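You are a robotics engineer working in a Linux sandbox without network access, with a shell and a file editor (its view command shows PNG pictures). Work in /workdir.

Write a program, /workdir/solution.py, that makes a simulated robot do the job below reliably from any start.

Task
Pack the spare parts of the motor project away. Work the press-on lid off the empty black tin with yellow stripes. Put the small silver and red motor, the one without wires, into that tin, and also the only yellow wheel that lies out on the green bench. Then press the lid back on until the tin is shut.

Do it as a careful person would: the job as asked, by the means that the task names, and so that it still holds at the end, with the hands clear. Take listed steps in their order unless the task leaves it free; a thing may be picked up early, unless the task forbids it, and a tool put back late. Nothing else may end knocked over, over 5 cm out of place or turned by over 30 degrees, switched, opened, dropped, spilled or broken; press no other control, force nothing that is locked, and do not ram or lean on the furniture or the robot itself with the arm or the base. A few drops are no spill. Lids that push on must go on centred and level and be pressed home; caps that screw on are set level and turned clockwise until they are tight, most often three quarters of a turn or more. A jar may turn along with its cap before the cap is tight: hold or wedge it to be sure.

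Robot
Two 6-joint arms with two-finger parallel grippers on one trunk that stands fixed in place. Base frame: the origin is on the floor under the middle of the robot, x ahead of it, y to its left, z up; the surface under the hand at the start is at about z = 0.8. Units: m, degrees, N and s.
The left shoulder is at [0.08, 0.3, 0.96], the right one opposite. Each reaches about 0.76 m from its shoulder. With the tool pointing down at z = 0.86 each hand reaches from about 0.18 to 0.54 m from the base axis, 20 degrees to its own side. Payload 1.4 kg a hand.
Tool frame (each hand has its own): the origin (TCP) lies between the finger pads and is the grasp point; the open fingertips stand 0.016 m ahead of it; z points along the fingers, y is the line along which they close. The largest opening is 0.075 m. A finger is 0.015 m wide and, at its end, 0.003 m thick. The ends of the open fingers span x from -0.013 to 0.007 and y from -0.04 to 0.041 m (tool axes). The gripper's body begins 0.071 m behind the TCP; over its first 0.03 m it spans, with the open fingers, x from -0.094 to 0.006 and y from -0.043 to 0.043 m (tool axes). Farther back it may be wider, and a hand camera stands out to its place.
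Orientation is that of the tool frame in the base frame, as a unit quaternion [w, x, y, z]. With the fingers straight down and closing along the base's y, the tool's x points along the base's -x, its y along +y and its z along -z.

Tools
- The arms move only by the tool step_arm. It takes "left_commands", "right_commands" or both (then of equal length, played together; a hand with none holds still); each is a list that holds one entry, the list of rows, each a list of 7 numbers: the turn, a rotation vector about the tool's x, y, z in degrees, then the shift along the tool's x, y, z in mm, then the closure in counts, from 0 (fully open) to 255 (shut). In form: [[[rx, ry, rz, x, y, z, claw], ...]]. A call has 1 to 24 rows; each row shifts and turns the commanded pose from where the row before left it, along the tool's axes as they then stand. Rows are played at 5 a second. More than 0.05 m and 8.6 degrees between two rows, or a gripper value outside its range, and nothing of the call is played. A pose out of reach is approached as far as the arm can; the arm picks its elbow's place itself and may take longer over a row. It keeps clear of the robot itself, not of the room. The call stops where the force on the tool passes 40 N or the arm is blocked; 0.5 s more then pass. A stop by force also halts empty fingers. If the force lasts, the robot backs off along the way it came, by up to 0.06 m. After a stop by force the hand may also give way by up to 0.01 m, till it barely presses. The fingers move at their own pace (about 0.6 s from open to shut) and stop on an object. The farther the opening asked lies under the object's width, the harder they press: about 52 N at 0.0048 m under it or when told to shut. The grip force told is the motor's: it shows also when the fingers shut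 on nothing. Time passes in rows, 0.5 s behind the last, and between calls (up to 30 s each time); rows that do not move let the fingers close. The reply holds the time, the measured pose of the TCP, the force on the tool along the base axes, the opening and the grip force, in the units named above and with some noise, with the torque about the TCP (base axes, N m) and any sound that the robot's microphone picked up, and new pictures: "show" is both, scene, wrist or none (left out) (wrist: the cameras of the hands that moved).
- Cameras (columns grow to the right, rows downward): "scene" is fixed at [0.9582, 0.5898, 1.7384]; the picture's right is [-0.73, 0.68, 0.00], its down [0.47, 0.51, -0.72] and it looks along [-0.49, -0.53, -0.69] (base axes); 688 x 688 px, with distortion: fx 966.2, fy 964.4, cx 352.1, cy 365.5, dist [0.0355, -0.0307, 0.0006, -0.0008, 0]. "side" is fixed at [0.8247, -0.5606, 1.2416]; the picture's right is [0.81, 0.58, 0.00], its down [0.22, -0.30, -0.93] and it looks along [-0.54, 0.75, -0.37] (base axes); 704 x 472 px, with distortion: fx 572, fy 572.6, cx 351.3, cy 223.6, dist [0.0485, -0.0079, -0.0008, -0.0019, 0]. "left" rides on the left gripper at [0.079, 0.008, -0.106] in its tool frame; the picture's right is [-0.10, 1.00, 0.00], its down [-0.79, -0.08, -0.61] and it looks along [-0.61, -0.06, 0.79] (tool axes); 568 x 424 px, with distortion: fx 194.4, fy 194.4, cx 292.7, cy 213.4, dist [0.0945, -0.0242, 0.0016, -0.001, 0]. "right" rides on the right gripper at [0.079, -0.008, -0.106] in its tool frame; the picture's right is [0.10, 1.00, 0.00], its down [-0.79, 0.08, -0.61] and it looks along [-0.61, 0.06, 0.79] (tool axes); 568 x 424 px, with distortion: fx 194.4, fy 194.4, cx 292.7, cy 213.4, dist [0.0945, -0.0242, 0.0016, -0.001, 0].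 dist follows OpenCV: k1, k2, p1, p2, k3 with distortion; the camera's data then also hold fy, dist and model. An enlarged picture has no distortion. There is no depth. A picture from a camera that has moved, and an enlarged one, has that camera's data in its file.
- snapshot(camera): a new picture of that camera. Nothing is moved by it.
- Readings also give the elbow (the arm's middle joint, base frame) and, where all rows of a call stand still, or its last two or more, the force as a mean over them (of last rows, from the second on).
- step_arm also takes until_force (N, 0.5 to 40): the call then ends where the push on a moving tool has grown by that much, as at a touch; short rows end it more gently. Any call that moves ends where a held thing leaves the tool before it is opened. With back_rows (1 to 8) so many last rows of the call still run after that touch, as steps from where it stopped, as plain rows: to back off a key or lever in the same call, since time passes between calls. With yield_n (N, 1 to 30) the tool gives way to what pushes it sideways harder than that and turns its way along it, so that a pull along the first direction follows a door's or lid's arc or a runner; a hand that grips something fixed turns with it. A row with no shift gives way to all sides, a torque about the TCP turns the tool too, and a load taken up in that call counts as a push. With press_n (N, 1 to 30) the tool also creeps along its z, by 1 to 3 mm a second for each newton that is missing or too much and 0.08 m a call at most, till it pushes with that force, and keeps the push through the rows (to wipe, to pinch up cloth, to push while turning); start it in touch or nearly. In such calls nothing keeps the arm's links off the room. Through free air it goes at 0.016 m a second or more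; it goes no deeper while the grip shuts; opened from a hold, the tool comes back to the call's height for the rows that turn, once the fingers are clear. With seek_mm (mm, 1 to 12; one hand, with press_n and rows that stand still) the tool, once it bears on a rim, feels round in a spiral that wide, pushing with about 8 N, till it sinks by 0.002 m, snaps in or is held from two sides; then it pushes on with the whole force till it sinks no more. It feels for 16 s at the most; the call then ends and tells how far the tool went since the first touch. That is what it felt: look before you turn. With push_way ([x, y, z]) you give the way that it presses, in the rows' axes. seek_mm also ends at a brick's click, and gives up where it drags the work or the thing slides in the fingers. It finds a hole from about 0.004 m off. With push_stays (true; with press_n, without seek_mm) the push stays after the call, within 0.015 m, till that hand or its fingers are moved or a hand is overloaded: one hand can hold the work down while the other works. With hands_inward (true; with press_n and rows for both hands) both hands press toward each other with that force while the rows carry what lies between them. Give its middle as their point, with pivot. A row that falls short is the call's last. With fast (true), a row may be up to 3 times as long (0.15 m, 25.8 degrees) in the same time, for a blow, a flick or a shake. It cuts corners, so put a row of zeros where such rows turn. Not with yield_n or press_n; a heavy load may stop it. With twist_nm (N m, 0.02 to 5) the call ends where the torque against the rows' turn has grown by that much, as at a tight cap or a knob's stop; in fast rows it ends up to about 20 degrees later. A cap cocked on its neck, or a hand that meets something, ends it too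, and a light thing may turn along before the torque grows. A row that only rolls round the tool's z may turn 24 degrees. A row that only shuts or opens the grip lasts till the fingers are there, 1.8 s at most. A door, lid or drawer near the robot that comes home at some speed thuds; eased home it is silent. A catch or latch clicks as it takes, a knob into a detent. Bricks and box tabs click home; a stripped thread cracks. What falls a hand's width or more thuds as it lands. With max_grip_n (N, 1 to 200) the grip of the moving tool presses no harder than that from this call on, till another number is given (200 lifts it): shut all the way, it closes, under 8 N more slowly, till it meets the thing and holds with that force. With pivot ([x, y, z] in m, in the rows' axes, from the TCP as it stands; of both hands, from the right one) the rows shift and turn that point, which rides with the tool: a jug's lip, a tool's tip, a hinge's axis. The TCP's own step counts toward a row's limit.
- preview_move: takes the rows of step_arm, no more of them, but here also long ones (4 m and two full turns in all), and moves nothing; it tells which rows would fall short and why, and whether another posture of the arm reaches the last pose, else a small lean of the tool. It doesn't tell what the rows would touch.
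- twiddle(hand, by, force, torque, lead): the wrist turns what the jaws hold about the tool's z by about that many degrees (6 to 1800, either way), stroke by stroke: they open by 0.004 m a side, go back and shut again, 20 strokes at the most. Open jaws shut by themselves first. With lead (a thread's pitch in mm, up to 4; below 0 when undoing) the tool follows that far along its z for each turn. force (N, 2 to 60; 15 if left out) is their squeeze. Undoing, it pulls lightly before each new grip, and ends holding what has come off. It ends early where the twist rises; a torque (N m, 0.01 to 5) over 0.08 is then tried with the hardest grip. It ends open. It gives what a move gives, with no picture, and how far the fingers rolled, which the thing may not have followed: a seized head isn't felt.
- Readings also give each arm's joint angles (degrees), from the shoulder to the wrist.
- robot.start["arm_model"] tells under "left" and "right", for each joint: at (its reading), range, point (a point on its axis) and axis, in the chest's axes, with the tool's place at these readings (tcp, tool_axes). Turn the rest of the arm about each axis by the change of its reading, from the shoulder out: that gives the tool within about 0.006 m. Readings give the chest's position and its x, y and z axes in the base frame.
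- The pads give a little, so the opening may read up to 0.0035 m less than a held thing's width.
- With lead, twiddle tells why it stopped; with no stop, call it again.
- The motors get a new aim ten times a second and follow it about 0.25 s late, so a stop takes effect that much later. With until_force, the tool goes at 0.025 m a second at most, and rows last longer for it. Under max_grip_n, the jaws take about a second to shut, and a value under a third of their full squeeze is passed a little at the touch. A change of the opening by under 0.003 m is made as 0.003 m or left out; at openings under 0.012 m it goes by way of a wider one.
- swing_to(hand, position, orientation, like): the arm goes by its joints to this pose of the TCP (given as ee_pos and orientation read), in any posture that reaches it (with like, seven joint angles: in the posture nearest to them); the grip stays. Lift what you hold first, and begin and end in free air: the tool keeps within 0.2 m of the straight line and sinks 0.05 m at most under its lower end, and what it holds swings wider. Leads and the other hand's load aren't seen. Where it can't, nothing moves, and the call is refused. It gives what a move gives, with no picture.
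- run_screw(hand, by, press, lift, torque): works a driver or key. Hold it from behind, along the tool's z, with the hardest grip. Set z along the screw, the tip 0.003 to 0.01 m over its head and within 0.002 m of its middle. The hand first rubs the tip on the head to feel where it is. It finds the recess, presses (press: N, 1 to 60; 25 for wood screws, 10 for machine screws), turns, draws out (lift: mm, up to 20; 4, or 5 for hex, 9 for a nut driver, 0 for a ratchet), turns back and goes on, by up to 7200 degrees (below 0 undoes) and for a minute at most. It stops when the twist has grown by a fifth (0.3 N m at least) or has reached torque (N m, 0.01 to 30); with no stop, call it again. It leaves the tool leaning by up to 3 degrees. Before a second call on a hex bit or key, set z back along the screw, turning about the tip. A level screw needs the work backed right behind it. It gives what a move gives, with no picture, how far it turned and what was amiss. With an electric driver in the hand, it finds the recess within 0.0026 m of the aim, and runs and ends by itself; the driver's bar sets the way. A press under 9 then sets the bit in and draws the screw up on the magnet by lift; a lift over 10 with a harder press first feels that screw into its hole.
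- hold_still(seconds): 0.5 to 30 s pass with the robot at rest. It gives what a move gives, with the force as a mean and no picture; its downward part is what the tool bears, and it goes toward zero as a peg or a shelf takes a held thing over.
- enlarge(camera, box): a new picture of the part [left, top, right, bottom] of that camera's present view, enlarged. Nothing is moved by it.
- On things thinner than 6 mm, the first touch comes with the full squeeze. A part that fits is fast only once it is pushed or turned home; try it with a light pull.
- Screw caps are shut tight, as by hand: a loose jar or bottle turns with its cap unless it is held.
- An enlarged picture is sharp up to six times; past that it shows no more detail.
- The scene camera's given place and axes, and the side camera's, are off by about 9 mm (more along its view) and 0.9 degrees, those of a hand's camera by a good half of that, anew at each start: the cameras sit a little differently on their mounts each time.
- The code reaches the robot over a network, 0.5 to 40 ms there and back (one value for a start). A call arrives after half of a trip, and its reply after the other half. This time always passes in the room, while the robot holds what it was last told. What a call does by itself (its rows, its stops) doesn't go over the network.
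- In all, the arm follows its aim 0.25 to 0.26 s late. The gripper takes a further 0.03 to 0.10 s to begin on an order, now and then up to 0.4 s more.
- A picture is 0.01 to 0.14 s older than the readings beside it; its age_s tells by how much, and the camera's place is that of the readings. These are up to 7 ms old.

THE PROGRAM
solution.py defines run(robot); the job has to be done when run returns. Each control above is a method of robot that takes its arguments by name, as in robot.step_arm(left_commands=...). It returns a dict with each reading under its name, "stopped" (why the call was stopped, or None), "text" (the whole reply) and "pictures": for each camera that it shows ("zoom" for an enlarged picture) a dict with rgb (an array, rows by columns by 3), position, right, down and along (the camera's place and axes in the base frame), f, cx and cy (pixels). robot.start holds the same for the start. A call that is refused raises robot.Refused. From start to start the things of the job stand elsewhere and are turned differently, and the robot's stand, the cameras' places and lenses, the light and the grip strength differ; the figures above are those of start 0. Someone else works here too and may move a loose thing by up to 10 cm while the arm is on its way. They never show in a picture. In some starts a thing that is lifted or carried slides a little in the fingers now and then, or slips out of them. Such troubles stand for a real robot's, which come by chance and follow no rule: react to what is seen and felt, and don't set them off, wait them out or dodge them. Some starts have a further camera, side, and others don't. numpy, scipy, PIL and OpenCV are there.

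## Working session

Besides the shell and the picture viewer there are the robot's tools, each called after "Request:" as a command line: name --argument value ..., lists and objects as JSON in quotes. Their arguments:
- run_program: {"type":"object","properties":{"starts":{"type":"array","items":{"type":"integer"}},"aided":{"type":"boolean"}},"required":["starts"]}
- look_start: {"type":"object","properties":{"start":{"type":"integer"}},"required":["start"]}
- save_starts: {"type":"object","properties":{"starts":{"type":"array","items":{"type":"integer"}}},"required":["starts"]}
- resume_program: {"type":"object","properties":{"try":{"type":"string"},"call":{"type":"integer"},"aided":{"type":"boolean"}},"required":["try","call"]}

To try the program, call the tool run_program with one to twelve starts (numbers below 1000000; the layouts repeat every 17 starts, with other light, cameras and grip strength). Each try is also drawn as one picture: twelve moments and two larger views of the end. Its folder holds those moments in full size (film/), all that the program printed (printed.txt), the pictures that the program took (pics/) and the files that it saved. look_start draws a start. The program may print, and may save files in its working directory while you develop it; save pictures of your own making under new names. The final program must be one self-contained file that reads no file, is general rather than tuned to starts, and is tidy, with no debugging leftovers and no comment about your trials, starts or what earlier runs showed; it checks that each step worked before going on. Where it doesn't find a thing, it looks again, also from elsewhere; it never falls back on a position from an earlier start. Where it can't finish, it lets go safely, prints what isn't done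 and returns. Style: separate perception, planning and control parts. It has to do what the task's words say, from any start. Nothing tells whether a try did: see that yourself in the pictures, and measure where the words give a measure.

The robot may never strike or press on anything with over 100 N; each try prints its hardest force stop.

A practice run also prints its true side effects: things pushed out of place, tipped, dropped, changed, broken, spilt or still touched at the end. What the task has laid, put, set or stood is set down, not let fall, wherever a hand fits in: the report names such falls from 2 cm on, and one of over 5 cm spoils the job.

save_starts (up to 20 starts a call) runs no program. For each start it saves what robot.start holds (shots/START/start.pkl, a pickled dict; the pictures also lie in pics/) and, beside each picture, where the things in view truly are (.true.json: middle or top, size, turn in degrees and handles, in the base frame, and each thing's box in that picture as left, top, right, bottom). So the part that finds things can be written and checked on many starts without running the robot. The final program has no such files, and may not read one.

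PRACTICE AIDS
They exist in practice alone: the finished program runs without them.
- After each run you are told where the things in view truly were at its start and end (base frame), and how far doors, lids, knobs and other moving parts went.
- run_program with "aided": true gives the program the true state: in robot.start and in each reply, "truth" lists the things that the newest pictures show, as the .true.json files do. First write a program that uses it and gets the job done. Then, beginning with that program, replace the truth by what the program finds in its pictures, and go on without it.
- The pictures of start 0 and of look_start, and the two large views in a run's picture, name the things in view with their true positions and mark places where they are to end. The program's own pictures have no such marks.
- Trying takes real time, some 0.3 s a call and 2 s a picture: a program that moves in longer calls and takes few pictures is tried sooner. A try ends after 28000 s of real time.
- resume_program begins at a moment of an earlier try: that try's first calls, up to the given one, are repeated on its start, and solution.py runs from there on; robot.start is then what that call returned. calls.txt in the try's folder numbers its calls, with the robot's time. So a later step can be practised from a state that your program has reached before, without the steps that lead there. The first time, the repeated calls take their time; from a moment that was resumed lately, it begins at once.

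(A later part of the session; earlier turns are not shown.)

View /tmp/a.png

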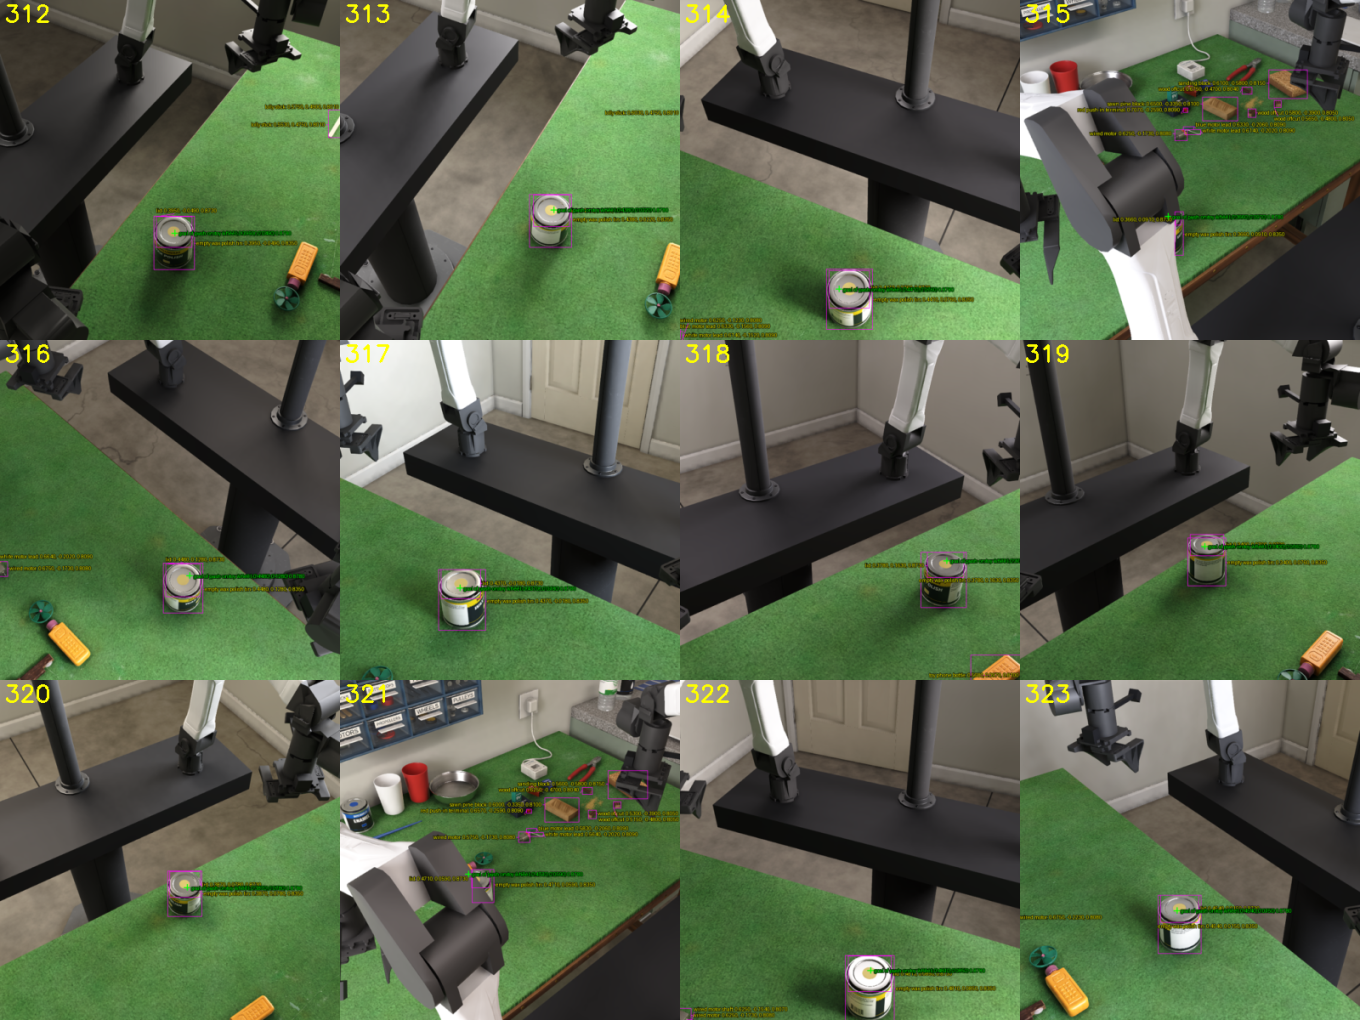

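View /workdir/runs/055_start316/film.png

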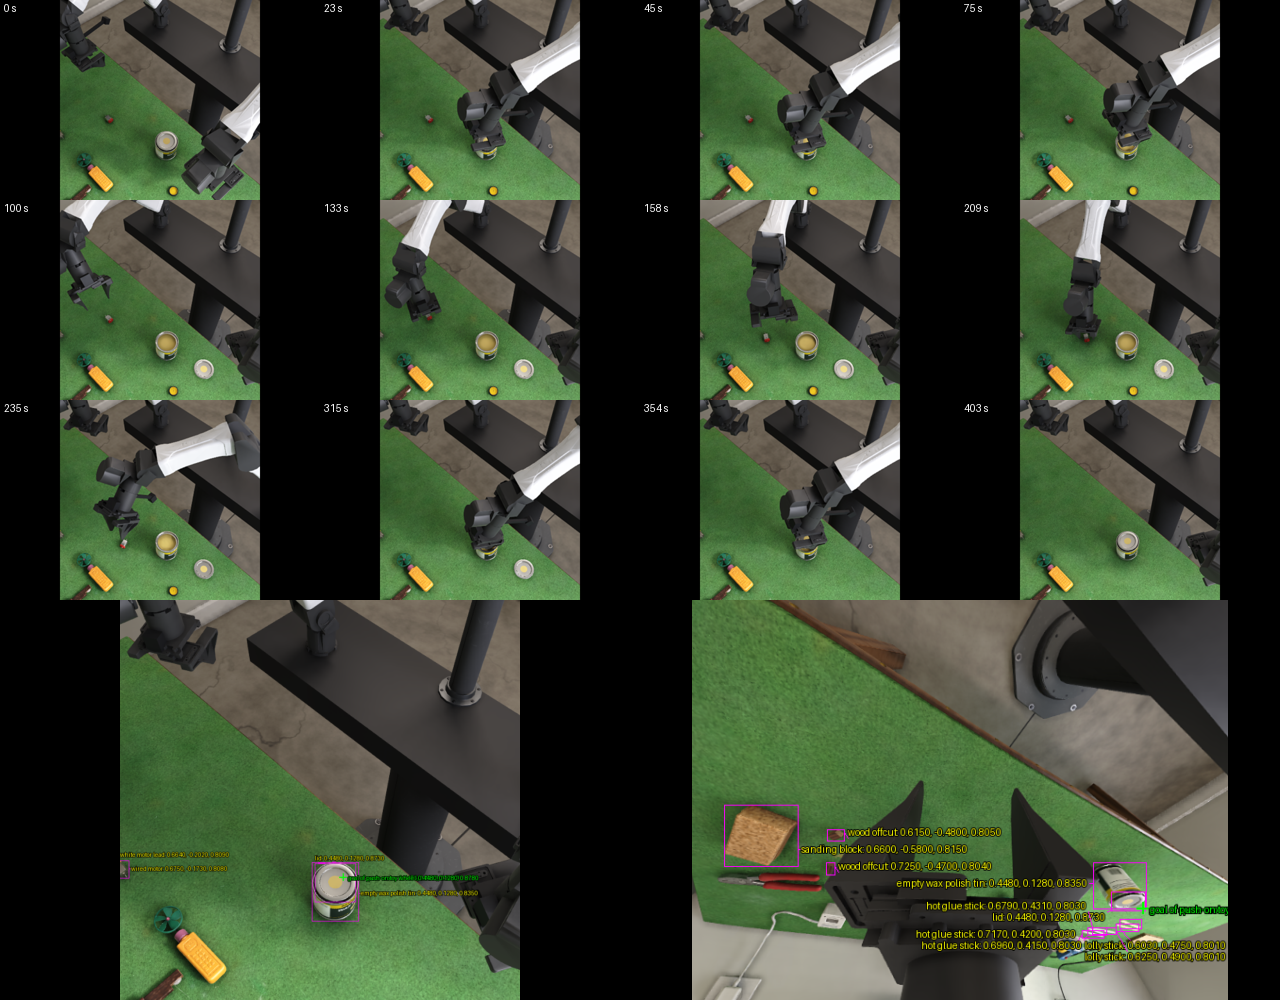

